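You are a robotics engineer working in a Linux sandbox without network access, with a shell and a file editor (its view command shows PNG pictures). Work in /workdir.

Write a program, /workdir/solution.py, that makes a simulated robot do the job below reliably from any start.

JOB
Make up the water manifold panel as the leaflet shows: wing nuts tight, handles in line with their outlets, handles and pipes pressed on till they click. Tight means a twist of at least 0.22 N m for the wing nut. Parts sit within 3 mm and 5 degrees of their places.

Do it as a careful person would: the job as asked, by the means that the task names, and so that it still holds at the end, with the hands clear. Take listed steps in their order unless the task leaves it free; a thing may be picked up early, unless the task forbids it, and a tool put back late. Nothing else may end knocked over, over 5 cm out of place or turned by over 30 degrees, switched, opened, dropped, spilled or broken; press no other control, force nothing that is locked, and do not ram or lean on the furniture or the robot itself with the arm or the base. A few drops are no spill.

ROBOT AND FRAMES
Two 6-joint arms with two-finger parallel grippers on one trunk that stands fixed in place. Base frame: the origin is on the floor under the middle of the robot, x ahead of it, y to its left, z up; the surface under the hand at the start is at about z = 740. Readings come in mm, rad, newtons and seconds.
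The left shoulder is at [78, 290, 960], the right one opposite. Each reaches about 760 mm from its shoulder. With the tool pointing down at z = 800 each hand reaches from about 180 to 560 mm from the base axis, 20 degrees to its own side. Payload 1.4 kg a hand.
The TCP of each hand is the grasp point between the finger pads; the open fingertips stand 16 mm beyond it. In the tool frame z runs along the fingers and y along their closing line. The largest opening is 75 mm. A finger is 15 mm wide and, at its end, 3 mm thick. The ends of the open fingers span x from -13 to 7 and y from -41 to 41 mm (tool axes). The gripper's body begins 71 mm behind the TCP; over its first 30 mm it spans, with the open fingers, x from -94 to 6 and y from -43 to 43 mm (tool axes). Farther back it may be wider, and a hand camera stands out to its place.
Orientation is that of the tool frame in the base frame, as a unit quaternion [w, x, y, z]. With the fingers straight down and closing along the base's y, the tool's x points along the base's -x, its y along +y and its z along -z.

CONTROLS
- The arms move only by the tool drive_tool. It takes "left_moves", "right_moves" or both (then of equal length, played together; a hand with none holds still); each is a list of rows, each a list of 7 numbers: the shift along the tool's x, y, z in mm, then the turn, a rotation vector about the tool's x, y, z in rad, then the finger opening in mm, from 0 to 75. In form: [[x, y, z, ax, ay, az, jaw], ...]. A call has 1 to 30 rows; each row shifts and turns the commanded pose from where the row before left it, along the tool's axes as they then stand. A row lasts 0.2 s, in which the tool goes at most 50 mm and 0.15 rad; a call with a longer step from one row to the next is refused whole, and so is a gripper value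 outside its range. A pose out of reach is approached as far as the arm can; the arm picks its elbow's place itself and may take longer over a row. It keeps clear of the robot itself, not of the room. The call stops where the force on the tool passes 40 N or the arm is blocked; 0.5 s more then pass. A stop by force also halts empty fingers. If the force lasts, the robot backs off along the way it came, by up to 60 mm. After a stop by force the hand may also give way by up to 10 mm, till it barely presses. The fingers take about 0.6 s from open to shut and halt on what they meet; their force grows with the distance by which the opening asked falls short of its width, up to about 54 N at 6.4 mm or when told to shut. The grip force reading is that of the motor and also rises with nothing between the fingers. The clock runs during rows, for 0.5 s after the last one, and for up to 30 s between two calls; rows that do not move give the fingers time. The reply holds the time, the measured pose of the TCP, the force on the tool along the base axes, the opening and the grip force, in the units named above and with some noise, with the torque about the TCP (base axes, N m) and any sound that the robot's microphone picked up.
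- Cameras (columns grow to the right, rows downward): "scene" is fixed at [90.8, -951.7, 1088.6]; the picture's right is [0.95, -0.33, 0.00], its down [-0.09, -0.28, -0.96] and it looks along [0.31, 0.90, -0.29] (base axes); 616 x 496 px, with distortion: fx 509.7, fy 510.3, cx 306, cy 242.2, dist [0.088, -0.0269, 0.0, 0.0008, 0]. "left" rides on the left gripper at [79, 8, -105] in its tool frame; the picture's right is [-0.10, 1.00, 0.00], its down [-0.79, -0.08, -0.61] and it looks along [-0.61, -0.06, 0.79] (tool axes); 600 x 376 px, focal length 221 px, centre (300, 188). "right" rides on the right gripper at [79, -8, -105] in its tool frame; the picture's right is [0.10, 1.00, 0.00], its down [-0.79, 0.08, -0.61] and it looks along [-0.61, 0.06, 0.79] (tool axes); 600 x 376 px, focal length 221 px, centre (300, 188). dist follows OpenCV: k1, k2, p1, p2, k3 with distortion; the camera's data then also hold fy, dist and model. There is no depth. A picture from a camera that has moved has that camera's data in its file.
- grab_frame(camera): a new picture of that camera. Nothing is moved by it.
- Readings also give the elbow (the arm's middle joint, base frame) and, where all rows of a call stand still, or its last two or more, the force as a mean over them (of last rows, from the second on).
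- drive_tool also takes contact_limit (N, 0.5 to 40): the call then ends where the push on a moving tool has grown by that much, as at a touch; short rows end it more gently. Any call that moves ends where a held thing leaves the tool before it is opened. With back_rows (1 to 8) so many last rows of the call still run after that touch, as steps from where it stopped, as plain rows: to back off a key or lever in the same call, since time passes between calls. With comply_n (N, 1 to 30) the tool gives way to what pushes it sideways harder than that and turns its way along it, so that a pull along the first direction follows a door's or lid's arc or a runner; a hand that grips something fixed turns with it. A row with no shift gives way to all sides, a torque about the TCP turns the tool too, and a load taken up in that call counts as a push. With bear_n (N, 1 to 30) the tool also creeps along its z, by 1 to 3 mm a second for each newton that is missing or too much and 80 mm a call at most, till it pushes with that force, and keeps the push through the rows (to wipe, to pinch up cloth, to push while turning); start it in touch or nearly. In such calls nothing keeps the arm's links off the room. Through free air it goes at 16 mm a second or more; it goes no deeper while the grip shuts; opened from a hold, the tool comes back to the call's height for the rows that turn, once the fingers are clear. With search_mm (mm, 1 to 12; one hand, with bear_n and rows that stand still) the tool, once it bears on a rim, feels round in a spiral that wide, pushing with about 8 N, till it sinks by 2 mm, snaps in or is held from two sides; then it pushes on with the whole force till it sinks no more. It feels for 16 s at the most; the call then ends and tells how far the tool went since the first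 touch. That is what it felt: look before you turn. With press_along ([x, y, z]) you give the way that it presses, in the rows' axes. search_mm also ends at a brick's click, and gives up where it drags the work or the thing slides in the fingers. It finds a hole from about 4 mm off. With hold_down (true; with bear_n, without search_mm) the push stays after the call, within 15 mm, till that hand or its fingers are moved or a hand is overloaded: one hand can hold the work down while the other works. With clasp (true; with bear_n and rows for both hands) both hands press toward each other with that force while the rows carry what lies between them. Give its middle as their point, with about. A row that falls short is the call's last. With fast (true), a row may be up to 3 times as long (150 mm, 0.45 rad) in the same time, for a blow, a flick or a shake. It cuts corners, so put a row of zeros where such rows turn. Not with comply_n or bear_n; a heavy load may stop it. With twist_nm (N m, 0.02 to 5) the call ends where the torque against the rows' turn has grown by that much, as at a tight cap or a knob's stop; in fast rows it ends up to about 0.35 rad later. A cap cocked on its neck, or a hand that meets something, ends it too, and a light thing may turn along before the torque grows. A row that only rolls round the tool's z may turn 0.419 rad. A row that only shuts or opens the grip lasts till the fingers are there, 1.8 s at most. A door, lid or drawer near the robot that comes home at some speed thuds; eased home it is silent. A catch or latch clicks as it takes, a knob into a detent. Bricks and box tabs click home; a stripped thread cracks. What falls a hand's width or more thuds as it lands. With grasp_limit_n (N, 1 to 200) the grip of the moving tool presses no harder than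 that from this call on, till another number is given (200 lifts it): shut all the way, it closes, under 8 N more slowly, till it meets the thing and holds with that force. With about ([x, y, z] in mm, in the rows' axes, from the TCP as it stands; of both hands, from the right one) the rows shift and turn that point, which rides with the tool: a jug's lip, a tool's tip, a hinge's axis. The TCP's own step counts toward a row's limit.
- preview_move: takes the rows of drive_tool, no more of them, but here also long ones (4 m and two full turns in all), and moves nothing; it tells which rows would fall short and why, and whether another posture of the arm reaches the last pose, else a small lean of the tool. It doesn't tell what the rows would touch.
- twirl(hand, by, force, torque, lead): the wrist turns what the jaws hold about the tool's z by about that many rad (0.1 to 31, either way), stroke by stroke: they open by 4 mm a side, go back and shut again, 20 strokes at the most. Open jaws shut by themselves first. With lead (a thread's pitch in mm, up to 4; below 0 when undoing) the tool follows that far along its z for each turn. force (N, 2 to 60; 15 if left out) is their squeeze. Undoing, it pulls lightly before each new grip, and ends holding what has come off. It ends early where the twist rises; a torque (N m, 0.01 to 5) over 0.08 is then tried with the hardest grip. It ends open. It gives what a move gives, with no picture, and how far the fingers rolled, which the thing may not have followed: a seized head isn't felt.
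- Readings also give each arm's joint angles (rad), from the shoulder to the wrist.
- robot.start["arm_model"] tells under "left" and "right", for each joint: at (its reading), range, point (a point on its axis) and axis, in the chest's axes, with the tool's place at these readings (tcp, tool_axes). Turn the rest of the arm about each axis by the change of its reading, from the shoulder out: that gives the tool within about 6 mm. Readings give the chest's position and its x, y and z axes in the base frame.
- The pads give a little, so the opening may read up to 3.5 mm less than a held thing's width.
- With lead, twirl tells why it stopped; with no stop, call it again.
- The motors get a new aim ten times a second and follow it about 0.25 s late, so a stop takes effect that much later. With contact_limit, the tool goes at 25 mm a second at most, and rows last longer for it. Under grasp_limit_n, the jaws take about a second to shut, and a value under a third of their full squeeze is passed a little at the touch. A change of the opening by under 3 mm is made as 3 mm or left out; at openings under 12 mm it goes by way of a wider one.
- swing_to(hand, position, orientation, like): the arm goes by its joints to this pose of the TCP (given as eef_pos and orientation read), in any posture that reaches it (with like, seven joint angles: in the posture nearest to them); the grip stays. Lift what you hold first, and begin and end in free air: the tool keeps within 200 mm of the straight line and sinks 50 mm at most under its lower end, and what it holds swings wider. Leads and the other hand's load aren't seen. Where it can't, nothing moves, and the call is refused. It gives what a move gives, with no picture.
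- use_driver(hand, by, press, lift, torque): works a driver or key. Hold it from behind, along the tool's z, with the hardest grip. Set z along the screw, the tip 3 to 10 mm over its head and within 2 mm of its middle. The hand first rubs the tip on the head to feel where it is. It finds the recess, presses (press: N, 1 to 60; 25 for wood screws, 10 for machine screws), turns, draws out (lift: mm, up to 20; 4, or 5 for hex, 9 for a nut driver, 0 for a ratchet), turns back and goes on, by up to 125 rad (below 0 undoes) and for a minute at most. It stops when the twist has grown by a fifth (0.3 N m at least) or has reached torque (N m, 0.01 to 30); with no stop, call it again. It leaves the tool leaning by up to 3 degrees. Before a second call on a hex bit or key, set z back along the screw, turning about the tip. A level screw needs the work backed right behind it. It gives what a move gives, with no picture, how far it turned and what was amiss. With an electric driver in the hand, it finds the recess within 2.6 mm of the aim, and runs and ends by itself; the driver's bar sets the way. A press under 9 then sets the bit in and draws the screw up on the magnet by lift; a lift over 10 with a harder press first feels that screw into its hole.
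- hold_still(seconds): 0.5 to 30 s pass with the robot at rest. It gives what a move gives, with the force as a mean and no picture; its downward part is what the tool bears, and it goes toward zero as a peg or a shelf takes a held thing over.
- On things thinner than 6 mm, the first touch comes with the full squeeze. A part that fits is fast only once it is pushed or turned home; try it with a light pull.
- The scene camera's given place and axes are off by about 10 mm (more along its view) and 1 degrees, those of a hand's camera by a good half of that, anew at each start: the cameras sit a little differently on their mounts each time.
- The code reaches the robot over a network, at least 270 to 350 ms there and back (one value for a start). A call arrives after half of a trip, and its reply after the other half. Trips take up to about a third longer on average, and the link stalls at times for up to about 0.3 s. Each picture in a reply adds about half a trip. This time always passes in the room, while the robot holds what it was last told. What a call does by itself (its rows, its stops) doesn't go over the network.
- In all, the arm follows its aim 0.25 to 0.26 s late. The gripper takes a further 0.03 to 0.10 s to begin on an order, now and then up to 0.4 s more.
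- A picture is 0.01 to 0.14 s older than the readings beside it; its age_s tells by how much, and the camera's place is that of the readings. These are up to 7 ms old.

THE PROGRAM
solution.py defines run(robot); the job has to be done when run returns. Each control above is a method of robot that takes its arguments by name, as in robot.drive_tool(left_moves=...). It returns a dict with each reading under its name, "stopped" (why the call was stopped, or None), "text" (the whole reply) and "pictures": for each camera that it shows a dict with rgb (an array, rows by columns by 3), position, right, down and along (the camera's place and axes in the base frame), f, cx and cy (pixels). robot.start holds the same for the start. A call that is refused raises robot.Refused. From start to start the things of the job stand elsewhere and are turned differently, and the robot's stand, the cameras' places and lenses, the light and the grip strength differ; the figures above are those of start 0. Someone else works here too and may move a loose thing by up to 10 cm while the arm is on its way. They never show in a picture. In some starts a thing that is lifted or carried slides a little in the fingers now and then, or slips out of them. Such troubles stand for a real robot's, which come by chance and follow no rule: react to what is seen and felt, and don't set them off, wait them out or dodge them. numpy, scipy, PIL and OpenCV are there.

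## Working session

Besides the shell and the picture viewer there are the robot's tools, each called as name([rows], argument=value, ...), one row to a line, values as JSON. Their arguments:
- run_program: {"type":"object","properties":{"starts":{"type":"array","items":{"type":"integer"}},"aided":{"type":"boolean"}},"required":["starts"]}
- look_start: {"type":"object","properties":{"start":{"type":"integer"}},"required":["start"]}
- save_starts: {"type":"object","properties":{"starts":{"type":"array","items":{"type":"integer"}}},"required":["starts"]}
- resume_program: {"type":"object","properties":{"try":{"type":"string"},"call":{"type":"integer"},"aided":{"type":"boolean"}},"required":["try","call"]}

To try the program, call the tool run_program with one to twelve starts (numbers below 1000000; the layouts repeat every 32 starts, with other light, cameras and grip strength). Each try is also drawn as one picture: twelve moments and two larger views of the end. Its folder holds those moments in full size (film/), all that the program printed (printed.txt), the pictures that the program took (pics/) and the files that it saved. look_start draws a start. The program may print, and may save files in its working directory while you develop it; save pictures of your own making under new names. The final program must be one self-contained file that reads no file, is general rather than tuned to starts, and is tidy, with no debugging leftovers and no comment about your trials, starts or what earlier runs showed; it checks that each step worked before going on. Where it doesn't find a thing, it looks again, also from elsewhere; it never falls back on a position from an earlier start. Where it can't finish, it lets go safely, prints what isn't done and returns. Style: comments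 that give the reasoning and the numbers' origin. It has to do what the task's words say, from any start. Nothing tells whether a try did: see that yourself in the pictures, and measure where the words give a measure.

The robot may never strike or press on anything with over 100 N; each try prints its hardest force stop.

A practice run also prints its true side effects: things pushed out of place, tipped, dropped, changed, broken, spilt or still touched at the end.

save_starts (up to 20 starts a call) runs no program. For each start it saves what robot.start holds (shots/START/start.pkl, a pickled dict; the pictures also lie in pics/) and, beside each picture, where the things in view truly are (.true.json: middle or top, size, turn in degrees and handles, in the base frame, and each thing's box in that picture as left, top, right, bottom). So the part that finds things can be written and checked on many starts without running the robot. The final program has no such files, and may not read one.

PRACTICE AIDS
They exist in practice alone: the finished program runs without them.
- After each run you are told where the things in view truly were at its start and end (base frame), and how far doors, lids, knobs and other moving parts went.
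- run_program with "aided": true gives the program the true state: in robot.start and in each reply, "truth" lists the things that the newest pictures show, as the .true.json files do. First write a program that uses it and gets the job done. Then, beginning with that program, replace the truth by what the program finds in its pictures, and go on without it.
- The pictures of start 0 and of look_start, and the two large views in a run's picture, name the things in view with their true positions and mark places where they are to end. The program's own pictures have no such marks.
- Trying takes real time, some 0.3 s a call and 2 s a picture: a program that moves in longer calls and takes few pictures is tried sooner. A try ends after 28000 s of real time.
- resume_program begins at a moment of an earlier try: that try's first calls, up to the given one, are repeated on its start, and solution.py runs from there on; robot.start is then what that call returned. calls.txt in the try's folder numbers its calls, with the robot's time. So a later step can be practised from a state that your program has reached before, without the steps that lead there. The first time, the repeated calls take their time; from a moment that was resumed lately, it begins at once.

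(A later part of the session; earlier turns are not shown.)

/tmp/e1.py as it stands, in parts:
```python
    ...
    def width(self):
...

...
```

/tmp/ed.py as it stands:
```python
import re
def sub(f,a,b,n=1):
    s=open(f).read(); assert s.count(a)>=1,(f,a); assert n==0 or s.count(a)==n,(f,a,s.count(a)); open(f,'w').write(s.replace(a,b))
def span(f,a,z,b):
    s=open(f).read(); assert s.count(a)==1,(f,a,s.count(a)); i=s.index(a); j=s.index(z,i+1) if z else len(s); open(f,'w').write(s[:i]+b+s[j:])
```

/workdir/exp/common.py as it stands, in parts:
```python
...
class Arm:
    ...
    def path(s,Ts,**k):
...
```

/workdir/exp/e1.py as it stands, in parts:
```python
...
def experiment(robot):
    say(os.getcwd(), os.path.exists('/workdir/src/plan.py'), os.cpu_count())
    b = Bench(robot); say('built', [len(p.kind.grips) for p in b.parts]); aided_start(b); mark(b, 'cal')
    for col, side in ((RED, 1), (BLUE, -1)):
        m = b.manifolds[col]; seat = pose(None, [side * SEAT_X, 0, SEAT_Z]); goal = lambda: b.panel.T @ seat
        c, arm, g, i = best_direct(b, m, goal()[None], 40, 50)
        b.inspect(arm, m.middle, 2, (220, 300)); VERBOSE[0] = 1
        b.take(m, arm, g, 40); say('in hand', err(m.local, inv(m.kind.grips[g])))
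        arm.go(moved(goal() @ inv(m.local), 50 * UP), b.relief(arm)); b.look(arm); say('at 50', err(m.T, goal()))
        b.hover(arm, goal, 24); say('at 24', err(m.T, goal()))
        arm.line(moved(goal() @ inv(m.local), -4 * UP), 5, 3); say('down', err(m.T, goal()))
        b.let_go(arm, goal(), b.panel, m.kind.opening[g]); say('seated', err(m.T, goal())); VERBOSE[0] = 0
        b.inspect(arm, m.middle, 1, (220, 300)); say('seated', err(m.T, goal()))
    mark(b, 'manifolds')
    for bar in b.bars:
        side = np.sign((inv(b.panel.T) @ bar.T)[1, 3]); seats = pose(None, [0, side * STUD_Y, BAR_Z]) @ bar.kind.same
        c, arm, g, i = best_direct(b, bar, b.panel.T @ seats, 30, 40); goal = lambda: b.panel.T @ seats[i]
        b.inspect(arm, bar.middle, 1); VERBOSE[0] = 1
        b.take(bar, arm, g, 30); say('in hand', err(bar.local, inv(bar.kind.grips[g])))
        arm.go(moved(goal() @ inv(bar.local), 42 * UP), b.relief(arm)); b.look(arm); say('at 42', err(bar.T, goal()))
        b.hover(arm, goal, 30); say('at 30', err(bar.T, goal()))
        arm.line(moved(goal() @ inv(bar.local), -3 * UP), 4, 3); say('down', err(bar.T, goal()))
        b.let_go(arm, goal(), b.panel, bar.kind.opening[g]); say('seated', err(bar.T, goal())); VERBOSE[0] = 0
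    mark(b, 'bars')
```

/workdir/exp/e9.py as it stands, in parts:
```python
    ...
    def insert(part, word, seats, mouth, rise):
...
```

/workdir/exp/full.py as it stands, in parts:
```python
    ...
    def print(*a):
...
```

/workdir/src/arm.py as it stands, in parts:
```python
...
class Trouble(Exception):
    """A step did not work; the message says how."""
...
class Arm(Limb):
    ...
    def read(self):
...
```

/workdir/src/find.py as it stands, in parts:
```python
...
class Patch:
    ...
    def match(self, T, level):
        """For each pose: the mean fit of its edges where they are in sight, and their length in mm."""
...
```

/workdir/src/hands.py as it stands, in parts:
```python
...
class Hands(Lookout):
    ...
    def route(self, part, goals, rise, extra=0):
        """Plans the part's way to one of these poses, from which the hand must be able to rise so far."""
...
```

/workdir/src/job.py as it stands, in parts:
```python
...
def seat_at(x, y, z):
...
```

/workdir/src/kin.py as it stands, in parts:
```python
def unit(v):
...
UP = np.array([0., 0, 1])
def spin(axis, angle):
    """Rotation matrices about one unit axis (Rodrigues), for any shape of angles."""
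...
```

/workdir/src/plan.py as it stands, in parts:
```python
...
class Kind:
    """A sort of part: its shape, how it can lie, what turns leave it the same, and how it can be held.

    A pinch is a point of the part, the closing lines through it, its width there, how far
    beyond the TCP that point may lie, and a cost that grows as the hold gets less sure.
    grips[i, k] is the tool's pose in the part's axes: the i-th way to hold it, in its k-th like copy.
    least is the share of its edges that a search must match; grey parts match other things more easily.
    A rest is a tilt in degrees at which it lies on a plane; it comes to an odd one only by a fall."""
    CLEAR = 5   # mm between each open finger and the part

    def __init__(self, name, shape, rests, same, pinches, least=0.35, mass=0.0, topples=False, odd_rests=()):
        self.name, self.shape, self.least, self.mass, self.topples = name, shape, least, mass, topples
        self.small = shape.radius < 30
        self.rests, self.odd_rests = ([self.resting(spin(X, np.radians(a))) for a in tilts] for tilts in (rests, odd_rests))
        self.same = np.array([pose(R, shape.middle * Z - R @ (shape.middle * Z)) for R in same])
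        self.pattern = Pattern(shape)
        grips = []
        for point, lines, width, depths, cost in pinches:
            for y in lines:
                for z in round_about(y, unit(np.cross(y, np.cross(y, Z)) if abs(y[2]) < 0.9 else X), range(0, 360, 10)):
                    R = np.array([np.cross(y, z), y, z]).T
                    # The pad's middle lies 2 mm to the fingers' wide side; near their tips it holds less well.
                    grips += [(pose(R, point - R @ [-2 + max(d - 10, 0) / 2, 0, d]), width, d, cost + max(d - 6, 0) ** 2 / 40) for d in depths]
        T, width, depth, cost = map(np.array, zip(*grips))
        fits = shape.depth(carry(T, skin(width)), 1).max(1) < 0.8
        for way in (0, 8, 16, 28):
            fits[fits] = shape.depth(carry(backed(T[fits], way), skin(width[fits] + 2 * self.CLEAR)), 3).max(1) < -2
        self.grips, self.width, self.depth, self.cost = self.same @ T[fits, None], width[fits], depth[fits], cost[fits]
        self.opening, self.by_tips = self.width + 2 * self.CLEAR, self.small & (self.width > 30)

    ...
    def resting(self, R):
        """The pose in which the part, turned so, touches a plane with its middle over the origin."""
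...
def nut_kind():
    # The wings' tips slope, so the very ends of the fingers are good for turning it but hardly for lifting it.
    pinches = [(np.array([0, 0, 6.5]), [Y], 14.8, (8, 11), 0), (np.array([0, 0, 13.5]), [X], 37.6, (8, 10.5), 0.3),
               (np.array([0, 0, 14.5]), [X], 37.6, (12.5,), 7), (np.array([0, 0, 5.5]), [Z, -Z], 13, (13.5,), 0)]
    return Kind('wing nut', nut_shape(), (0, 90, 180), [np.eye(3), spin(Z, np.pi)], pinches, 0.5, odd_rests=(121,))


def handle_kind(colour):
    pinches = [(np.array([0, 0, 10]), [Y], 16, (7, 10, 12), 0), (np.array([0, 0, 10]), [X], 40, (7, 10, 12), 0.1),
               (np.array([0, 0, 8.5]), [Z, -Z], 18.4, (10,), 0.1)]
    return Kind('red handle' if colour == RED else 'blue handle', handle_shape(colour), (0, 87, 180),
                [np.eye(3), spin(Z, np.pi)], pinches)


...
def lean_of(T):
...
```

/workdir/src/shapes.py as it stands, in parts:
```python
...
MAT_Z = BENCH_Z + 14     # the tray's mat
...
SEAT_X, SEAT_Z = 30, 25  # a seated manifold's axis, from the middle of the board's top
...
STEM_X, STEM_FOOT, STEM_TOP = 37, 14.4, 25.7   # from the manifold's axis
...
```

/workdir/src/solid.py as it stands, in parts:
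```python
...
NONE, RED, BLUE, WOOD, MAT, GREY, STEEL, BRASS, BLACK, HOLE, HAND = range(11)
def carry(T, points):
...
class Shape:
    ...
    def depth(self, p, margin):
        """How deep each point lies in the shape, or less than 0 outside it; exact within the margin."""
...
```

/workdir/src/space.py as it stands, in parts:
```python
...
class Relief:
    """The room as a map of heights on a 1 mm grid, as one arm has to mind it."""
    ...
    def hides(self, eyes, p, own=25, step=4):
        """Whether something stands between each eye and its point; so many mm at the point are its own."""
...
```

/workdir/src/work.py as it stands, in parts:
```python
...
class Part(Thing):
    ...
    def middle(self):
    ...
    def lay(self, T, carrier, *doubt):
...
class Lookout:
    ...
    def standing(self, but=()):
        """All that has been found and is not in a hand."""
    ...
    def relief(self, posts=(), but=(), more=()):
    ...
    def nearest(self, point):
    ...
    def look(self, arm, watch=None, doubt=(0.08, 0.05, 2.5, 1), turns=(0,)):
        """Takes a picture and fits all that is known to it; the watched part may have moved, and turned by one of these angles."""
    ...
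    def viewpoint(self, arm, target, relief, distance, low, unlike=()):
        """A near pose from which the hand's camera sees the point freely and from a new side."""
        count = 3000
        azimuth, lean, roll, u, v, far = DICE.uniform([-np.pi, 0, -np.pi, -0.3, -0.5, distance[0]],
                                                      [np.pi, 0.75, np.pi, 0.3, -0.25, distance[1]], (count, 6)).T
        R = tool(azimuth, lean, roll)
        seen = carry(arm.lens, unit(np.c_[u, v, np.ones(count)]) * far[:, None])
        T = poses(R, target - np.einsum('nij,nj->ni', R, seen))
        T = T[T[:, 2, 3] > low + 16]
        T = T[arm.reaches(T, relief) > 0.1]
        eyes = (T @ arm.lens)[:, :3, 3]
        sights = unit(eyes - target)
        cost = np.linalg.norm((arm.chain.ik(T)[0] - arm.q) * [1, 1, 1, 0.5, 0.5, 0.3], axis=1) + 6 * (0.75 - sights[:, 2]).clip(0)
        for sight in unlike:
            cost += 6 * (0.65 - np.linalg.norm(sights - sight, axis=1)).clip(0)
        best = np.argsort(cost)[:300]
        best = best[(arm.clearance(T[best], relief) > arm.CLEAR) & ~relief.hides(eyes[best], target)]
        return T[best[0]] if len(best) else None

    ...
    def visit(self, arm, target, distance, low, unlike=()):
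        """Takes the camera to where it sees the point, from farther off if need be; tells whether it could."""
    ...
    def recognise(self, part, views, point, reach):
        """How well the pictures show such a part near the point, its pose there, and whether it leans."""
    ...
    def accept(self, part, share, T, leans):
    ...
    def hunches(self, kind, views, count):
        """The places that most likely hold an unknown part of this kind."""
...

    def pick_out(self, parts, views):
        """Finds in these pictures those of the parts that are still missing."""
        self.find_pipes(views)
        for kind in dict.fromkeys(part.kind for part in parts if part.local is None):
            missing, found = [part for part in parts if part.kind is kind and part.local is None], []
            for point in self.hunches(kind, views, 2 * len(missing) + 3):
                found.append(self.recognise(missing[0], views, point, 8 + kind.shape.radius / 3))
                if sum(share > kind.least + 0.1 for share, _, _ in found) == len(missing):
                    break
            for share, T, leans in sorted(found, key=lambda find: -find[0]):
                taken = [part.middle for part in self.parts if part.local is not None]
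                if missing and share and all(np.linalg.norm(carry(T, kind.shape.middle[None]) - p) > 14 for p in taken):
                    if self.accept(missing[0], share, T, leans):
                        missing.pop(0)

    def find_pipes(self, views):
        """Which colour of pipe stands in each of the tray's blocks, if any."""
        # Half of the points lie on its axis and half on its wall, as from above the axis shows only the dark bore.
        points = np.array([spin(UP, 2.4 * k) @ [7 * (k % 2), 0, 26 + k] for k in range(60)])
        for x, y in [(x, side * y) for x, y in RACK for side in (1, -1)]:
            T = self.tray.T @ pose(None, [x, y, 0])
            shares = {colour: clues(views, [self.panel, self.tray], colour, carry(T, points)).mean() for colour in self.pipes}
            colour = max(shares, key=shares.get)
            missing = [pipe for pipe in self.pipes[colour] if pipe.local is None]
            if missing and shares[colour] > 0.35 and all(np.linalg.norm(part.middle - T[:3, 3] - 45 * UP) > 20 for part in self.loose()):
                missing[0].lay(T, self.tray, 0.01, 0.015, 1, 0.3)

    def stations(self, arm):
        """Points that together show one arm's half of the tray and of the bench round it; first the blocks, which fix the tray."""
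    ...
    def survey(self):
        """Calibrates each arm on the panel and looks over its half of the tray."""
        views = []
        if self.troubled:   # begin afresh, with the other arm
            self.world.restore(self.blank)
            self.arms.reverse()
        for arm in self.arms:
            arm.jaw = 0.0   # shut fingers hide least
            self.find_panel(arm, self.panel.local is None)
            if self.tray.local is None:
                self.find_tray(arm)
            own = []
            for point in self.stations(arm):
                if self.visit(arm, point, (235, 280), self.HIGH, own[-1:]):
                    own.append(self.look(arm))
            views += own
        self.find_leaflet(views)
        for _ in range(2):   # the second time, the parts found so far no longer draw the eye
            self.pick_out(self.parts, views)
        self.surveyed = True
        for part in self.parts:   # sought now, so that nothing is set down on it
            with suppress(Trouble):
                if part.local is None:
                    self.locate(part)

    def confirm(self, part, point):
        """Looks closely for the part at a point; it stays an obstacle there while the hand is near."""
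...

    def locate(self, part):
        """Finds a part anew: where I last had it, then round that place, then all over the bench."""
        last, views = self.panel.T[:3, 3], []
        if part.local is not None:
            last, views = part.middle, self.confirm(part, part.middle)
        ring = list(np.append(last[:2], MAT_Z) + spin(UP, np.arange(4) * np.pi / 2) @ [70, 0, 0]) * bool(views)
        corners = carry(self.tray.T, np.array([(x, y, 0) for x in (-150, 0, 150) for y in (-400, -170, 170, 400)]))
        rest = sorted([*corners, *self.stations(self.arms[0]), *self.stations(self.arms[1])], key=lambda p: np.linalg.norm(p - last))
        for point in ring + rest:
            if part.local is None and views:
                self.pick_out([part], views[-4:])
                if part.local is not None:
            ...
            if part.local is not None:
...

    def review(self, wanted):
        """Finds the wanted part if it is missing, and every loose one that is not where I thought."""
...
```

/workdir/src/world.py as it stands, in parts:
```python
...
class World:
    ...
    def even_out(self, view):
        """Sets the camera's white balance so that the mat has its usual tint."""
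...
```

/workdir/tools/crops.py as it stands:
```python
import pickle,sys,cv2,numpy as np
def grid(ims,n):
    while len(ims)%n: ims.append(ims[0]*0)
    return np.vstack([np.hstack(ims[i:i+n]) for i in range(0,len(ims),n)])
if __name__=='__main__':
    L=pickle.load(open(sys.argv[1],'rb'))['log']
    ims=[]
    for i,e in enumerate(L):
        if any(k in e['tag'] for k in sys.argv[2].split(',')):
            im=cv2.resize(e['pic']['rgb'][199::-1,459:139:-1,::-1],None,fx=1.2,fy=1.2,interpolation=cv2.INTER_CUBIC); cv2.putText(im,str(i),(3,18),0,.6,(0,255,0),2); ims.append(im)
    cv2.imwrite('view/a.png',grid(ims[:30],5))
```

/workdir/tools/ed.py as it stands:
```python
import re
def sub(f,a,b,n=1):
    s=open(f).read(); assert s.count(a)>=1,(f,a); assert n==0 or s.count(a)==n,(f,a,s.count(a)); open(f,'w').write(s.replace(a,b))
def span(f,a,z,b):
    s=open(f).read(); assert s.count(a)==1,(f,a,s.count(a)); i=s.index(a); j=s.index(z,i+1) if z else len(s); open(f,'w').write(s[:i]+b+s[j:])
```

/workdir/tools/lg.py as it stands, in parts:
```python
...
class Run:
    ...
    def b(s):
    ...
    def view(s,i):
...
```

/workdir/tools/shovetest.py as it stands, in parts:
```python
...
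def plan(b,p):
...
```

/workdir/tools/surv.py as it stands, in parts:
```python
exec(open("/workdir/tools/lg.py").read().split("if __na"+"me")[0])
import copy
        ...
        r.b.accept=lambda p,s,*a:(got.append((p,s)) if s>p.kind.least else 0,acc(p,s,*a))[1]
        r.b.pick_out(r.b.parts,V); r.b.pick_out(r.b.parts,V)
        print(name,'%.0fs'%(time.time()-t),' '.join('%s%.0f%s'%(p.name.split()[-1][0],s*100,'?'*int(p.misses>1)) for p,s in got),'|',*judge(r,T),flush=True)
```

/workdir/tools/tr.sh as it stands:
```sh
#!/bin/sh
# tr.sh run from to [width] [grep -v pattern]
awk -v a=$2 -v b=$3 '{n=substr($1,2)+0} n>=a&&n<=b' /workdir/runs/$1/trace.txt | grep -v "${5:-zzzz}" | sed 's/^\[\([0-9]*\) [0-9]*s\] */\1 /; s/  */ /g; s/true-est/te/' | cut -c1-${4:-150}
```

```bash
cd /workdir; python3 - <<'E'
import re,numpy as np
for run in ['032_start3']:
    rows=[]
    for l in open(f'runs/{run}/trace.txt'):
        m=re.match(r'\[(\d+) .*search red handle \[(.*?)\] -> \[(.*?)\] tilt (\d+) ([\d.]+)',l)
        if m:
            p=np.array(m[3].split(),float); rows.append((int(m[1]),p,int(m[4]),float(m[5])))
    print('true', [(c,s) for c,p,t,s in rows if np.linalg.norm(p-[328,-644,749])<22])
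    print('false', [(c,p.tolist(),s) for c,p,t,s in rows if np.linalg.norm(p-[328,-644,749])>=22 and s>0.15 and c<1712])
E
sh tools/tr.sh 032_start3 130 205 120 | grep -v "search" | head -60
```

```text
true [(89, 0.24), (89, 0.24), (155, 0.01), (161, 0.02), (179, 0.19), (185, 0.21), (191, 0.26), (195, 0.21), (201, 0.21), (1036, 0.19), (1036, 0.13), (1040, 0.11), (1044, 0.3), (1050, 0.26), (1068, 0.2), (1074, 0.18), (1080, 0.19), (1086, 0.01), (1092, 0.38), (1098, 0.01), (1267, 0.21), (1271, 0.2), (1275, 0.0), (1281, 0.01), (1287, 0.24), (1311, 0.16), (1317, 0.18), (1321, 0.2), (1327, 0.32), (1404, 0.21), (1410, 0.16), (1416, 0.16), (1422, 0.16), (1440, 0.3), (1446, 0.29), (1514, 0.02), (1526, 0.01), (1532, 0.01), (1550, 0.07), (1556, 0.07), (1562, 0.2), (1568, 0.2), (1671, 0.24), (1677, 0.24), (1683, 0.35), (1691, 0.48), (1700, 0.51), (1704, 0.27), (1704, 0.24)]
false [(89, [287.0, -539.0, 763.0], 0.62), (89, [295.0, -446.0, 763.0], 0.64), (141, [376.0, -478.0, 787.0], 0.18), (141, [305.0, -623.0, 773.0], 0.18), (173, [305.0, -625.0, 770.0], 0.18), (1012, [565.0, -236.0, 768.0], 0.17), (1016, [565.0, -232.0, 767.0], 0.16), (1016, [581.0, -251.0, 750.0], 0.16), (1020, [428.0, -168.0, 817.0], 0.19), (1040, [324.0, -616.0, 777.0], 0.19), (1044, [319.0, -622.0, 772.0], 0.34), (1050, [317.0, -611.0, 782.0], 0.17), (1271, [427.0, -314.0, 836.0], 0.16), (1299, [313.0, -619.0, 778.0], 0.18), (1305, [306.0, -620.0, 777.0], 0.21), (1344, [501.0, -192.0, 842.0], 0.16), (1348, [506.0, -240.0, 842.0], 0.2), (1348, [502.0, -196.0, 834.0], 0.17), (1372, [572.0, -234.0, 763.0], 0.27), (1428, [331.0, -620.0, 779.0], 0.2), (1434, [319.0, -624.0, 775.0], 0.18), (1500, [511.0, -183.0, 836.0], 0.23), (1506, [514.0, -188.0, 839.0], 0.22), (1506, [321.0, -623.0, 771.0], 0.18), (1510, [313.0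, -623.0, 772.0], 0.18), (1538, [313.0, -622.0, 774.0], 0.19), (1544, [313.0, -623.0, 775.0], 0.21), (1599, [418.0, -164.0, 824.0], 0.22), (1603, [423.0, -157.0, 821.0], 0.18), (1615, [584.0, -180.0, 749.0], 0.17)]
135 look 30 l pan 0.81 
141 look 31 r pan 0.81 
145 look 32 r pan 0.54 
149 look 33 r pan 0.92 
155 look 34 l 
161 look 35 r 
167 look 36 l pan 0.92 
173 look 37 r pan 0.91 
179 look 38 l pan 0.91 
185 look 39 r pan 0.83 
191 look 40 l 
195 look 41 l 
201 look 42 r pan 0.80 
205 look 43 r pan 0.91 
205 MARK 01
205 STEP fit_manifold hot manifold
205 ROUTE blue handle [ 239. -261. 763.] tilt 1 cost 0.9 right w 16.0 d 7 lean [1. 0.] goal 4 [277. -56. 755.] 4s
```

```bash
cd /workdir; python3 - <<'E'
import sys; sys.path.insert(0,'/workdir/tools')
from ed import *
sub('src/work.py','''            cost += 6 * (0.65 - np.linalg.norm(sights - sight, axis=1)).clip(0)
''','''            cost += 6 * (0.65 - np.linalg.norm(sights - sight, axis=1)).clip(0)
        cost += 3 * Relief(self.standing(self.parts)).hides(eyes, target, 8, 3)   # a rim hides much of what lies against it
''')
span('src/work.py','    def pick_out(self','    def find_pipes','''    def finds(self, part, views, count):
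        """The best likenesses of so many parts of this kind that these pictures show, as recognise gives them."""
        kind, found = part.kind, []
        for point in self.hunches(kind, views, 2 * count + 3):
            found.append(self.recognise(part, views, point, 8 + kind.shape.radius / 3))
            if sum(share > kind.least + 0.1 for share, _, _ in found) == count:
                break
        return sorted((find for find in found if find[0]), key=lambda find: -find[0])

    def vacant(self, part, T):
        return all(np.linalg.norm(carry(T, part.shape.middle[None]) - other.middle) > 14 for other in self.parts if other.local is not None)

    def pick_out(self, views):
        """Finds in these pictures the parts that are still missing."""
        self.find_pipes(views)
        for kind in dict.fromkeys(part.kind for part in self.parts if part.local is None):
            missing = [part for part in self.parts if part.kind is kind and part.local is None]
            for share, T, leans in self.finds(missing[0], views, len(missing)):
                if missing and self.vacant(missing[0], T) and self.accept(missing[0], share, T, leans):
                    missing.pop(0)

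''')
sub('src/work.py','self.pick_out(self.parts, views)','self.pick_out(views)')
span('src/work.py','    def locate(self','    def review','''    def follow_up(self, part, views, tried):
        """Looks closely at the best likeness of the part in these pictures; at a faint one only once."""
        self.find_pipes(views)
        for share, T, _ in self.finds(part, views, 1) if part.local is None else ():
            point = carry(T, part.shape.middle[None])[0]
            fresh = all(np.linalg.norm(point - other) > 20 for other in tried)
            if share > part.kind.least - 0.15 * fresh and self.vacant(part, T):
                tried.append(point)
                part.lay(T, self.tray, 0.05, 0.05, 1.5, 1)
                return self.confirm(part, point)
        return []

    def locate(self, part):
        """Finds a part anew: where I last had it, then round that place, then all over the bench."""
        last, views, tried = self.panel.T[:3, 3], [], []
        if part.local is not None:
            last, views = part.middle, self.confirm(part, part.middle)
        ring = list(np.append(last[:2], MAT_Z) + spin(UP, np.arange(4) * np.pi / 2) @ [70, 0, 0]) * bool(views)
        # The outer ones lie just beyond the rims, and are seen from above or from outside.
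        corners = carry(self.tray.T, np.array([(x, y, 0) for x in (-150, 0, 150) for y in (-412, -170, 170, 412)]))
        rest = sorted([*corners, *self.stations(self.arms[0]), *self.stations(self.arms[1])], key=lambda p: np.linalg.norm(p - last))
        for point in ring + rest + [None]:
            if part.local is None and views:
                views += self.follow_up(part, views[-4:], tried)
            if part.local is not None:
                return
            if point is not None and self.visit(self.nearest(point), point, (210, 260), self.HIGH - 20, views[-1:]):
                views.append(self.look(self.nearest(point)))
        part.decoys.clear()
        raise Trouble('I do not find a %s' % part.name)

''')
sub('src/plan.py','''    A rest is a tilt in degrees at which it lies on a plane; it comes to an odd one only by a fall."""''','''    A rest is a tilt in degrees at which it lies on a plane; an odd one is a turn that it takes only by a fall."""''')
sub('src/plan.py','''        self.rests, self.odd_rests = ([self.resting(spin(X, np.radians(a))) for a in tilts] for tilts in (rests, odd_rests))
''','''        self.rests = [self.resting(spin(X, np.radians(tilt))) for tilt in rests]
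        self.odd_rests = [self.resting(R) for R in odd_rests]
''')
sub('src/plan.py','''pinches, 0.5, odd_rests=(121,))''','''pinches, 0.5,
                odd_rests=[spin(X, np.radians(121))])''')
sub('src/plan.py','''                [np.eye(3), spin(Z, np.pi)], pinches)''','''                [np.eye(3), spin(Z, np.pi)], pinches, odd_rests=[spin(Y, np.pi / 2)])''')
E
sed -i 's/r.b.pick_out(r.b.parts,V)/r.b.pick_out(V)/g' tools/surv.py; grep -n "pick_out\|locate\|recognise" exp/*.py tools/*.py | grep -v "^tools/surv" | head; cat exp/debug.py | head -120
```

```text
exp/s1.py:5:            v = b.inspect(p.middle); b.recognise(p, v, p.middle, 10, .4)
tools/phantom.py:6:        p=P(); p.kind=kind; p.decoys=[]; p.shape=kind.shape; f=[b.recognise(p,V,pt,8+kind.shape.radius/3) for pt in b.hunches(kind,V,count)]
tools/phantom.py:11:    r,V=survey_of(name); b=r.b; b.pick_out(b.parts,V); o=extra(b,V,4); n=len(r.L['views'])

# ---- development only
import pickle, time, os, sys, traceback, copy
np.set_printoptions(suppress=True, linewidth=200, precision=2)
LOG = dict(views=[], calls=[]); T0 = time.time(); NCALL = [0]; VERBOSE = [0]; START = [None]; BENCH = [None]
def say(*a):
    s = '[%d %.0fs] ' % (NCALL[0], time.time() - T0) + ' '.join(str(x) for x in a)
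    open('trace.txt', 'a').write(s + '\n')
def err(A, B):
    return np.r_[A[:3, 3] - B[:3, 3], np.degrees(rotvec(A[:3, :3] @ B[:3, :3].T))].round(1)
class Spy:
    def __init__(s, r): s.r = r; s.start = r.start; s.Refused = r.Refused; s.truth = r.start.get('truth')
    def __getattr__(s, n):
        f = getattr(s.r, n)
        def g(**k):
            NCALL[0] += 1; out = f(**k)
            if out.get('truth'): s.truth = out['truth']
            LOG['calls'].append((NCALL[0], n, k, {a: b for a, b in out.items() if a not in ('pictures', 'text')}))
            if n != 'grab_frame':
                h = k.get('hand') or ('left' if 'left_moves' in k else 'right')
                extra = [l for l in out['text'].split('\n') if not l.startswith(('time', 'left', 'right', 'chest', 'stopped')) and 'so far' not in l]
                if VERBOSE[0] or out['stopped'] or extra:
                    say('   ', len(k.get(h + '_moves', [])), {a: b for a, b in k.items() if 'moves' not in a}, out.get(h + '_eef_pos'), 'F', out.get(h + '_mean force', out.get(h + '_force')), 'M', out.get(h + '_ft_torque'), 'o', out.get(h + '_opening'), (out['stopped'] or '')[:80], extra or '')
            return out
        return g
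def state(b):
    m = b.world.members
    return dict(P=b.world.P.copy(), m=[{k: (('ref', m.index(v)) if any(v is x for x in m) else v) for k, v in t.__dict__.items()
        if k in ('local', 'carrier', 'error', 'q', 'q_seen', 'load', 'balance', 'aim', 'jaw', 'held', 'mount', 'seat', 'opening', 'way', 'width', 'baulks', 'stops', 'presses', 'home', 'trim', 'misses', 'tight', 'stalls', 'twists')} for t in m], leaflet=b.leaflet.local.copy())
def restore(b, s):
    if 'leaflet' in s: b.leaflet.local = s['leaflet']
    m = b.world.members; b.world.P = s['P'].copy() if 'P' in s else b.world.P
    for t, d in zip(m, s['m']):
        for k, v in d.items():
            if k not in ('opening',): setattr(t, k, m[v[1]] if isinstance(v, tuple) and len(v) and isinstance(v[0], str) and v[0] == 'ref' else v)
        if 'opening' in d: t.set(t.q, d['opening'])
def mark(b, name):
    say('MARK', name); pickle.dump(dict(state(b), call=NCALL[0], start=START[0]), open('mark_%s.pkl' % name, 'wb'))
def short(t): return ''.join(w[:3] for w in t.name.split()[:2])
def hook(cls, name):
    def deco(g):
        f = getattr(cls, name); setattr(cls, name, lambda s, *a, **k: g(f, s, *a, **k))
    return deco
def log_view(b, v):
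    st = state(b); del st['P']; LOG['views'].append(dict(copy.deepcopy(st), call=NCALL[0], hand=v.limb.hand, report={b.world.members.index(t): r for t, r in v.report.items()})); v.index = len(LOG['views']) - 1
def hooks():
    @hook(Lookout, '__init__')
    def _(f, b, robot): f(b, robot); BENCH[0] = b
    @hook(View, 'anchor')
    def _(f, v, thing):
        f(v, thing); b = BENCH[0]; log_view(b, v); arm = v.limb
        say(' look', v.index, arm.hand[0], ' '.join('%s %.2f' % (short(t), q) for t, (q, n) in v.report.items() if n > 25 and (q < .45 and t.name != 'fingers' or t is arm.held or t is b.panel or t is WATCH[0])), *[f(b, arm) for f in NOTE])
    @hook(Lookout, 'look')
    def _(f, b, arm, watch=None, *a, **k): WATCH[0] = watch; return f(b, arm, watch, *a, **k)
    @hook(Search, 'share')
    def _(f, s, T):
        q = f(s, T); say(' search', s.kind.name, s.point.round(), '->', carry(T, s.kind.shape.middle[None])[0].round(), 'tilt %.0f' % np.degrees(np.arccos(T[2, 2].clip(-1, 1))), '%.2f' % q); return q
    for name in MORE: name()
WATCH = [None]; MORE = []; NOTE = []
def dump(): LOG['start'] = START[0]; pickle.dump(LOG, open('log.pkl', 'wb'))
RUN = run
def run(robot):
    r = Spy(robot); START[0] = robot.start; hooks()
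    try: experiment(r)
    except Exception: print(traceback.format_exc()[-300:]); say(traceback.format_exc())
    dump(); print('calls', NCALL[0], 'secs', round(time.time() - T0), 'cpu', round(time.process_time()))
def resumed(robot, path, cls):
    s = pickle.load(open(path, 'rb')); now = robot.start; robot.start = START[0] = s['start']; b = cls(robot); restore(b, s); NCALL[0] = s['call']; b.surveyed = True
    return b
def truth(b, word, near):
    c = [t for t in b.robot.truth or [] if word in t['name']]
    if not c: return None
    t = min(c, key=lambda t: np.linalg.norm(np.array(t['centre']) - near)); return t['centre'], t['yaw'], t['tilt']
```

```bash
cd /workdir; export OMP_NUM_THREADS=1; cat > /tmp/t1.py <<'E'
exec(open("/workdir/tools/lg.py").read().split("if __na"+"me")[0])
r=Run('032_start3'); b=r.b
V=[(lambda v:(b.world.even_out(v),v)[1])(r.view(i)) for i in (323,324)]
b.surveyed=True
p=[p for p in b.handles[RED] if p.seat is None][0]; print(p.middle,p.home is not None)
pt=p.middle; p.local=None
for _ in range(3):
    s,T,l=b.recognise(p,V,pt,8+p.shape.radius/4); print(s,l,carry(T,p.shape.middle[None]).round(),T[:3,:3].round(1).tolist())
for f in b.finds(p,V,1): print(f[0],carry(f[1],p.shape.middle[None]).round())
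b.accept(p,s,T,l)
m,=b.manifolds[RED]
seats=[seat_at(SEAT_X+STEM_X,50,SEAT_Z+STEM_FOOT)]
t=time.time(); rt=b.route(p,b.panel.T@np.array(seats),35); print(rt.cost,rt.arm.hand,p.kind.width[rt.way],p.kind.depth[rt.way],np.degrees([lean_of(p.T@rt.pick),lean_of(rt.target@rt.hold)]),rt.goal,rt.settled.round(1),time.time()-t)
# viewpoints for the handle outside the rim
r.view(313); 
for tgt in ([328,-644,749.],carry(b.tray.T,np.array([[0,-412,0.],[-150,-412,0],[150,-412,0]]))):
  for tg in np.reshape(tgt,(-1,3)):
    arm=b.nearest(tg); rel=b.relief(arm.other.parked); un=[]
    for k in range(2):
        t=time.time(); T=b.viewpoint(arm,tg,rel,(165,200) if tg[2]==749 else (210,260),tg[2]+41 if tg[2]==749 else b.HIGH-20,un)
        if T is None: print(tg,None); continue
        s=unit((T@arm.lens)[:3,3]-tg); un.append(s); print(tg.round(),(s@b.tray.T[:3,:3]).round(2),'%.2f'%(time.time()-t))
E
python3 /tmp/t1.py
```

```text
[314.79  -5.54 764.05] True
0.6378502762166406 False [[317.  -3. 773.]] [[0.0, -0.8, 0.6], [0.0, 0.6, 0.8], [-1.0, 0.0, 0.0]]
0.6371111592620063 False [[317.  -3. 774.]] [[0.0, -0.8, 0.6], [0.0, 0.6, 0.8], [-1.0, 0.0, 0.0]]
0.6378984270759627 False [[317.  -3. 774.]] [[0.0, -0.8, 0.6], [0.0, 0.6, 0.8], [-1.0, 0.0, 0.0]]
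0.6392481504004717 [[317.  -4. 774.]]
9.735381674968224 left 16.0 7 [20.   52.24] None [[  0.   -1.    0.  314. ]
 [  1.    0.    0.   46.3]
 [  0.    0.    1.  754.1]
 [  0.    0.    0.    1. ]] 3.2646381855010986
[ 328. -644.  749.] [0.25 0.21 0.94] 0.13
[ 328. -644.  749.] [-0.43  0.2   0.88] 0.09
[ 413. -643.  754.] [-0.11  0.38  0.92] 0.07
[ 413. -643.  754.] [-0.66 -0.05  0.75] 0.07
[ 263. -648.  754.] [0.15 0.43 0.89] 0.09
[ 263. -648.  754.] [-0.51  0.3   0.81] 0.08
[ 563. -639.  754.] [-0.17  0.4   0.9 ] 0.07
[ 563. -639.  754.] [-0.54 -0.19  0.82] 0.06
```

```bash
cd /workdir; grep -n "PRINT" runs/032_start40/trace.txt runs/032_start55/trace.txt | cut -c1-160; for r in 032_start3 032_start36 032_start40 032_start55; do echo $r; grep -B0 "STROKE" runs/$r/trace.txt | grep -B1 True | cut -c1-190; done
```

```text
runs/032_start40/trace.txt:639:[1388 3768s] PRINT Trouble: the red pipe has not clicked
runs/032_start40/trace.txt:833:[1672 4633s] PRINT Trouble: the red pipe has not clicked
runs/032_start40/trace.txt:886:[1748 4882s] PRINT The panel is made up.
runs/032_start40/trace.txt:887:[1748 4883s] PRINT calls 1748 secs 4883 cpu 385
runs/032_start55/trace.txt:117:[209 498s] PRINT Trouble: the cold manifold slipped out of the fingers
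runs/032_start55/trace.txt:814:[1671 4514s] PRINT The panel is made up.
runs/032_start55/trace.txt:815:[1671 4514s] PRINT calls 1671 secs 4514 cpu 429
032_start3
--
[678 1770s] STROKE r w15 d8 lean 0 plan 3.11 True z 53.4  5N/0.25 7N/0.39 8N/0.48 0N/0.47 6N/0.71
--
--
[913 2424s] STROKE r w38 d8 lean 10 plan 3.24 True z 53.2  8N/0.29 8N/0.45 2N/0.51 8N/0.64
032_start36
--
[584 1437s] STROKE r w38 d8 lean 20 plan 1.62 True z 55.2  8N/-0.13
--
--
[728 1869s] STROKE r w15 d8 lean 20 plan 1.62 True z 52.6  12N/0.20 10N/0.27 6N/0.42 11N/0.52 10N/0.62
--
--
[932 2615s] STROKE r w15 d8 lean 10 plan 3.11 True z 52.3  8N/0.48 5N/0.54 5N/0.69
032_start40
--
[614 1629s] STROKE r w38 d8 lean 30 plan 1.62 True z 52.2  6N/0.27 9N/0.46 8N/0.62
--
--
[944 2538s] STROKE l w15 d8 lean 40 plan 1.62 True z 51.9  8N/0.43 8N/0.63
032_start55
--
[781 2052s] STROKE l w38 d8 lean 49 plan 2.16 True z 51.7  9N/-0.01 5N/0.70
--
--
[999 2631s] STROKE r w15 d8 lean 20 plan 1.62 True z 54.1  10N/0.16 3N/0.67
--
--
[1092 2919s] STROKE r w38 d8 lean 20 plan 1.49 True z 52.2  9N/0.51 2N/0.62
```

```bash
cd /workdir; grep "STROKE" runs/032_start55/trace.txt | cut -c1-190; sh tools/tr.sh 032_start55 165 250 170 | head -60
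```

```text
[427 1049s] STROKE r w15 d8 lean 40 plan 1.08 False z 57.7  14N/0.13
[437 1078s] STROKE r w38 d8 lean 40 plan 1.49 False z 57.6  11N/0.15
[447 1113s] STROKE r w15 d8 lean 40 plan 1.62 False z 57.3  13N/0.13
[457 1137s] STROKE r w38 d8 lean 40 plan 1.49 False z 57.1  10N/0.15
[467 1166s] STROKE r w15 d8 lean 40 plan 1.62 False z 56.7  11N/0.12
[477 1192s] STROKE r w38 d8 lean 40 plan 1.76 False z 56.6  3N/0.16
[487 1218s] STROKE r w15 d8 lean 40 plan 1.49 False z 56.3  10N/0.12
[497 1244s] STROKE r w38 d8 lean 40 plan 1.62 False z 56.1  12N/0.13
[507 1271s] STROKE r w15 d8 lean 40 plan 1.62 False z 55.8  12N/0.09
[517 1297s] STROKE r w38 d8 lean 40 plan 1.62 False z 55.6  11N/0.13
[527 1324s] STROKE r w15 d8 lean 40 plan 1.62 False z 55.3  13N/0.15
[537 1350s] STROKE r w38 d8 lean 40 plan 1.62 False z 55.1  12N/0.11
[547 1376s] STROKE r w15 d8 lean 40 plan 1.62 False z 54.7  3N/0.10
[557 1401s] STROKE r w38 d8 lean 40 plan 1.49 False z 54.5  11N/0.09
[570 1440s] STROKE r w15 d8 lean 40 plan 1.62 False z 54.2  8N/0.11 3N/0.13 9N/0.07 13N/0.12
[583 1473s] STROKE r w38 d8 lean 40 plan 1.62 False z 54.0  9N/0.07 10N/0.10 11N/0.09 11N/0.13
[596 1510s] STROKE r w15 d8 lean 40 plan 1.62 False z 53.7  6N/0.12 9N/0.14 10N/0.13 12N/0.13
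[609 1543s] STROKE r w38 d8 lean 40 plan 1.62 False z 53.5  9N/0.12 3N/0.11 10N/0.14 6N/0.13
[622 1582s] STROKE r w15 d8 lean 40 plan 1.62 False z 53.1  8N/0.13 10N/0.11 9N/0.10 2N/0.10
[635 1616s] STROKE r w38 d8 lean 40 plan 1.62 False z 53.0  9N/0.08 3N/0.14 10N/0.13 12N/0.09
[648 1655s] STROKE r w15 d8 lean 40 plan 1.49 False z 52.6  8N/0.11 10N/0.12 11N/0.11 9N/0.13
[661 1689s] STROKE r w38 d8 lean 40 plan 1.62 False z 52.5  8N/0.12 10N/0.13 10N/0.12 11N/0.15
[674 1728s] STROKE r w15 d8 lean 40 plan 1.62 False z 52.2  7N/0.08 7N/0.12 10N/0.11 12N/0.09
[687 1763s] STROKE r w38 d8 lean 40 plan 1.49 False z 52.0  8N/0.11 8N/0.17 6N/0.15 11N/0.11
[701 1822s] STROKE r w15 d8 lean 40 plan 1.62 False z 51.7  6N/0.12 8N/0.22 11N/0.40 11N/0.43 13N/0.48
[715 1873s] STROKE r w38 d8 lean 40 plan 1.62 False z 51.6  8N/0.56 10N/0.26 11N/-0.09 13N/0.10 12N/0.20
[733 1932s] STROKE l w15 d8 lean 40 plan 0.95 False z 51.9  9N/0.42 9N/0.45 11N/0.42
[746 1973s] STROKE l w38 d8 lean 40 plan 1.62 False z 51.5  6N/-0.22 6N/-0.38 11N/0.13 11N/0.51
[760 2006s] STROKE l w38 d8 lean 39 plan 1.76 False z 51.4  1N/0.21
[781 2052s] STROKE l w38 d8 lean 49 plan 2.16 True z 51.7  9N/-0.01 5N/0.70
[823 2147s] STROKE r w38 d8 lean 29 plan 2.03 False z 57.7  10N/0.12
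[833 2173s] STROKE r w15 d8 lean 20 plan 1.49 False z 57.5  12N/0.07
[843 2199s] STROKE r w38 d8 lean 20 plan 1.49 False z 57.3  4N/0.12
[853 2225s] STROKE r w15 d8 lean 20 plan 1.62 False z 57.1  2N/0.11
[863 2250s] STROKE r w38 d8 lean 30 plan 1.62 False z 56.9  9N/0.10
[873 2279s] STROKE r w15 d8 lean 20 plan 1.62 False z 56.7  11N/0.08
[883 2302s] STROKE r w38 d8 lean 20 plan 1.49 False z 56.4  4N/0.11
[893 2337s] STROKE r w15 d8 lean 20 plan 1.62 False z 56.1  8N/0.12
[903 2363s] STROKE r w38 d8 lean 30 plan 1.62 False z 55.9  9N/0.10
[913 2389s] STROKE r w15 d8 lean 30 plan 1.62 False z 55.6  10N/0.13
[923 2418s] STROKE r w38 d8 lean 30 plan 1.62 False z 55.4  11N/0.09
[933 2446s] STROKE r w15 d8 lean 20 plan 1.49 False z 55.3  12N/0.10
[943 2476s] STROKE r w38 d8 lean 30 plan 1.62 False z 55.0  10N/0.12
[953 2502s] STROKE r w15 d8 lean 20 plan 1.49 False z 54.9  5N/0.11
[963 2528s] STROKE r w38 d8 lean 20 plan 1.62 False z 54.7  11N/0.14
[973 2559s] STROKE r w15 d8 lean 20 plan 1.62 False z 54.5  12N/0.06
[986 2594s] STROKE r w38 d8 lean 20 plan 1.49 False z 54.2  10N/0.09 9N/0.07 10N/0.12 8N/0.09
[999 2631s] STROKE r w15 d8 lean 20 plan 1.62 True z 54.1  10N/0.16 3N/0.67
[1014 2680s] STROKE r w38 d8 lean 20 plan 2.43 False z 53.7  7N/0.13 9N/0.10 0N/0.08 9N/0.11 10N/0.12 12N/0.11
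[1027 2722s] STROKE r w15 d8 lean 20 plan 1.62 False z 53.4  3N/0.10 10N/0.06 9N/0.10 11N/0.10
[1040 2761s] STROKE r w38 d8 lean 30 plan 1.62 False z 53.0  7N/0.12 8N/0.10 9N/0.16 8N/0.13
[1053 2802s] STROKE r w15 d8 lean 20 plan 1.49 False z 52.8  11N/0.10 9N/0.09 9N/0.11 11N/0.07
[1066 2841s] STROKE r w38 d8 lean 20 plan 1.62 False z 52.6  10N/0.08 11N/0.13 9N/0.10 11N/0.10
[1079 2886s] STROKE r w15 d8 lean 30 plan 1.62 False z 52.1  6N/0.10 6N/0.13 9N/0.20 4N/0.29
[1092 2919s] STROKE r w38 d8 lean 20 plan 1.49 True z 52.2  9N/0.51 2N/0.62
166 look 35 r pan 0.86 hotman 0.62 te [ 1.1 1.1 -1. ] yaw -90 tilt 0
167 settle r [ 0.4 1. 1.5 -0.2 -0.1 0. ] lead [-3. 1. 4. -4. -4. -2.]
169 look 36 r pan 0.92 hotman 0.61 te [ 1.2 1.1 -1.1] yaw -90 tilt 0
170 settle r [-2.1 -0.3 -1.1 -0.1 0.3 -0.2] lead [-1. 1. -7. -0. -3. -4.]
171 settle r [ 1. -0.1 0.8 0.1 -0.2 0. ] lead [1. 0. 3. 0. 1. 1.]
172 grip [ 1. -0.1 0.8 0.1 -0.2 0. ] 29.8
175 look 37 r pan 0.90 hotman 0.57 te [ 1.4 -0. -1.1] yaw -89 tilt 2
179 look 38 r pan 0.76 hotman 0.60 [-2. -2.6 34.8] t0.6 y-0.8 te [-0.7 0.8 -1.1] yaw 0 tilt 1
180 settle r [-0.3 -1.8 -0.4 -0.2 -0.2 -0.1] lead [ 2. 7. -14. 9. -4. 0.] trim [0. 0. 0. 0. 0. 0.]
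182 look 39 r pan 0.58 hotman 0.59 [-0.2 -0. 18.8] t0.3 y0.1 te [-0.3 0.7 -1.5] yaw 0 tilt 1
183 settle r [-1. -1.6 -2.9 -0.3 0.2 -0.3] lead [ 1. -2. -7. 4. -5. -3.] trim [0. 0. 0. 0. 0. 0.]
184 settle r [-1.7 -0.3 -1.3 -0.2 0.3 0.1] lead [-1. -1. -2. -5. -1. 1.] trim [ 0. -1. -4. 2. -3. -2.]
185 settle r [ 1.2 0.8 2. 0.1 -0.4 -0. ] lead [-1. 3. 2. 3. -1. -1.] trim [-0. -2. -5. -1. -4. -1.]
186 settle r [-0.1 1. 0.9 0.1 -0.1 0. ] lead [-1. 2. 1. -1. 1. -1.] trim [-1. -0. -4. 1. -5. -2.]
188 look 40 r pan 0.72 hotman 0.58 [-0.3 0.5 13.1] t0.1 y-0.1 te [-0.3 0.3 -1.6] yaw 0 tilt 0
189 down [ 1.7 -1.2 7. ] t0.1 y0.1 push 0 F [-11.2, -2.4, -3.9] 
190 down [-0.3 -0.7 2.1] t0.2 y0.0 push 0 F [4.4, 1.3, -3.2] 
191 down [0.4 0.9 1.3] t0.3 y0.0 push 0 F [-10.7, -2.8, -2.7] 
192 down [-0.7 0.1 1. ] t0.3 y0.1 push 3 F [-11.6, -2.3, -2.0] 
194 look 41 r pan 0.73 hotman 0.59 [-0.3 -0.1 1.1] t0.2 y0.1 te [-0.3 0.8 -0.6] yaw 1 tilt 0
198 look 42 r pan 0.69 hotman 0.71 te [-0.3 0.8 -1. ] yaw 1 tilt 0
198 CHECK hot manifold [-0.2 -0.1 0.3] t0.2 y0.2 te [-0.3 0.8 -1. ] yaw 1 tilt 0
198 MARK 02
198 STEP fit_manifold cold manifold
198 ROUTE cold manifold [578. 130. 780.] tilt 0 cost 8.6 right w 30.4 d 8 lean [41. 41.] goal 0 [511. -95. 797.] 1s
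202 look 43 r pan 0.81 colman 0.73 te [-2.5 -0. -0.5] yaw -90 tilt 0
203 settle r [ 1.6 0.4 1.1 0.2 -0.2 0. ] lead [ 2. -2. 5. 1. 2. 1.]
205 look 44 r pan 0.71 colman 0.70 te [-2.4 -0. -0.5] yaw -90 tilt 0
206 settle r [-0.1 0.3 1. 0.2 -0.2 -0. ] lead [-1. 5. -8. 8. -1. -1.]
207 grip [-0.1 0.3 1. 0.2 -0.2 -0. ] 29.6
208 9 {} [549.1, 85.7, 808.4] F [0.46, 0.46, -3.0] M [0.0, 0.01, 0.01] o 0.0 stopped in row 9 (right hand): the held thing left the tool; the commanded pose 
209 PRINT Trouble: the cold manifold slipped out of the fingers
209 STEP fit_manifold cold manifold
215 look 45 l pan 0.88 
219 look 46 l pan 1.00 
219 search cold manifold [574. 127. 762.] -> [569. 131. 780.] tilt 0 0.56
219 ROUTE cold manifold [569. 131. 780.] tilt 0 cost 10.5 right w 30.4 d 8 lean [41. 41.] goal 0 [510. -94. 797.] 1s
226 look 47 r pan 0.80 colman 0.74 te [-2.8 -0.5 -0.5] yaw -89 tilt 0
227 settle r [-0.3 0.5 2.3 -0. -0.3 -0. ] lead [-2. 6. -4. 2. -5. 0.]
229 look 48 r pan 0.85 colman 0.69 te [-2.7 -0.4 -0.5] yaw -89 tilt 0
230 settle r [ 0.3 -1. 0.7 0.1 -0.1 -0.1] lead [ 2. 5. -9. 7. -0. 0.]
231 grip [ 0.3 -1. 0.7 0.1 -0.1 -0.1] 29.6
234 look 49 r pan 0.83 colman 0.61 te [-1.9 -0.7 0.2] yaw -89 tilt 4
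238 look 50 r pan 0.49 colman 0.57 [ 2.3 -4.4 33.7] t1.4 y-0.0 te [-0.7 0.1 -0.6] yaw 0 tilt 2
239 settle r [ 0.1 -3.7 -0.8 -0.9 -0.1 0. ] lead [ 2. 2. -2. -3. -17. 2.] trim [0. 0. 0. 0. 0. 0.]
241 look 51 r pan 0.51 colman 0.68 [-0.4 -3.1 17.4] t1.4 y0.5 te [ 0.1 -1. -0.6] yaw 1 tilt 2
242 settle r [ 0. -3. -1.1 -0.8 -0.4 0.1] lead [ 1. 9. -17. 10. -16. 3.] trim [0. 0. 0. 0. 0. 0.]
243 settle r [ 0.8 -1.5 -1.7 -0.5 0. 0.1] lead [ 1. -10. 16. -9. -9. 1.] trim [ 1. 6. -11. 6. -9. 2.]
244 settle r [ 1.3 -0.1 -0.3 -0.2 -0.1 0. ] lead [-0. -7. 15. -6. -4. -0.] trim [ 1. -0. -2. 1. -15. 2.]
245 settle r [-2.7 -0.5 -0.9 -0.2 0.2 -0. ] lead [ -1. 13. -28. 12. -3. -1.] trim [ 1. -5. 7. -2. -17. 2.]
247 look 52 r pan 0.61 colman 0.65 [-3.8 0.3 10.8] t1.1 y0.6 te [ 0.4 -0.3 -0.4] yaw 0 tilt 1
248 settle r [-0.7 -0.1 0.4 0.1 -0.1 0.3] lead [ 0. 3. -3. -3. 1. 7.] trim [ 0. 4. -11. 6. -19. 1.]
250 look 53 r pan 0.72 colman 0.60 [-1.2 0.3 13. ] t0.1 y0.4 te [-0.1 -0.3 -0.5] yaw 0 tilt 1
```

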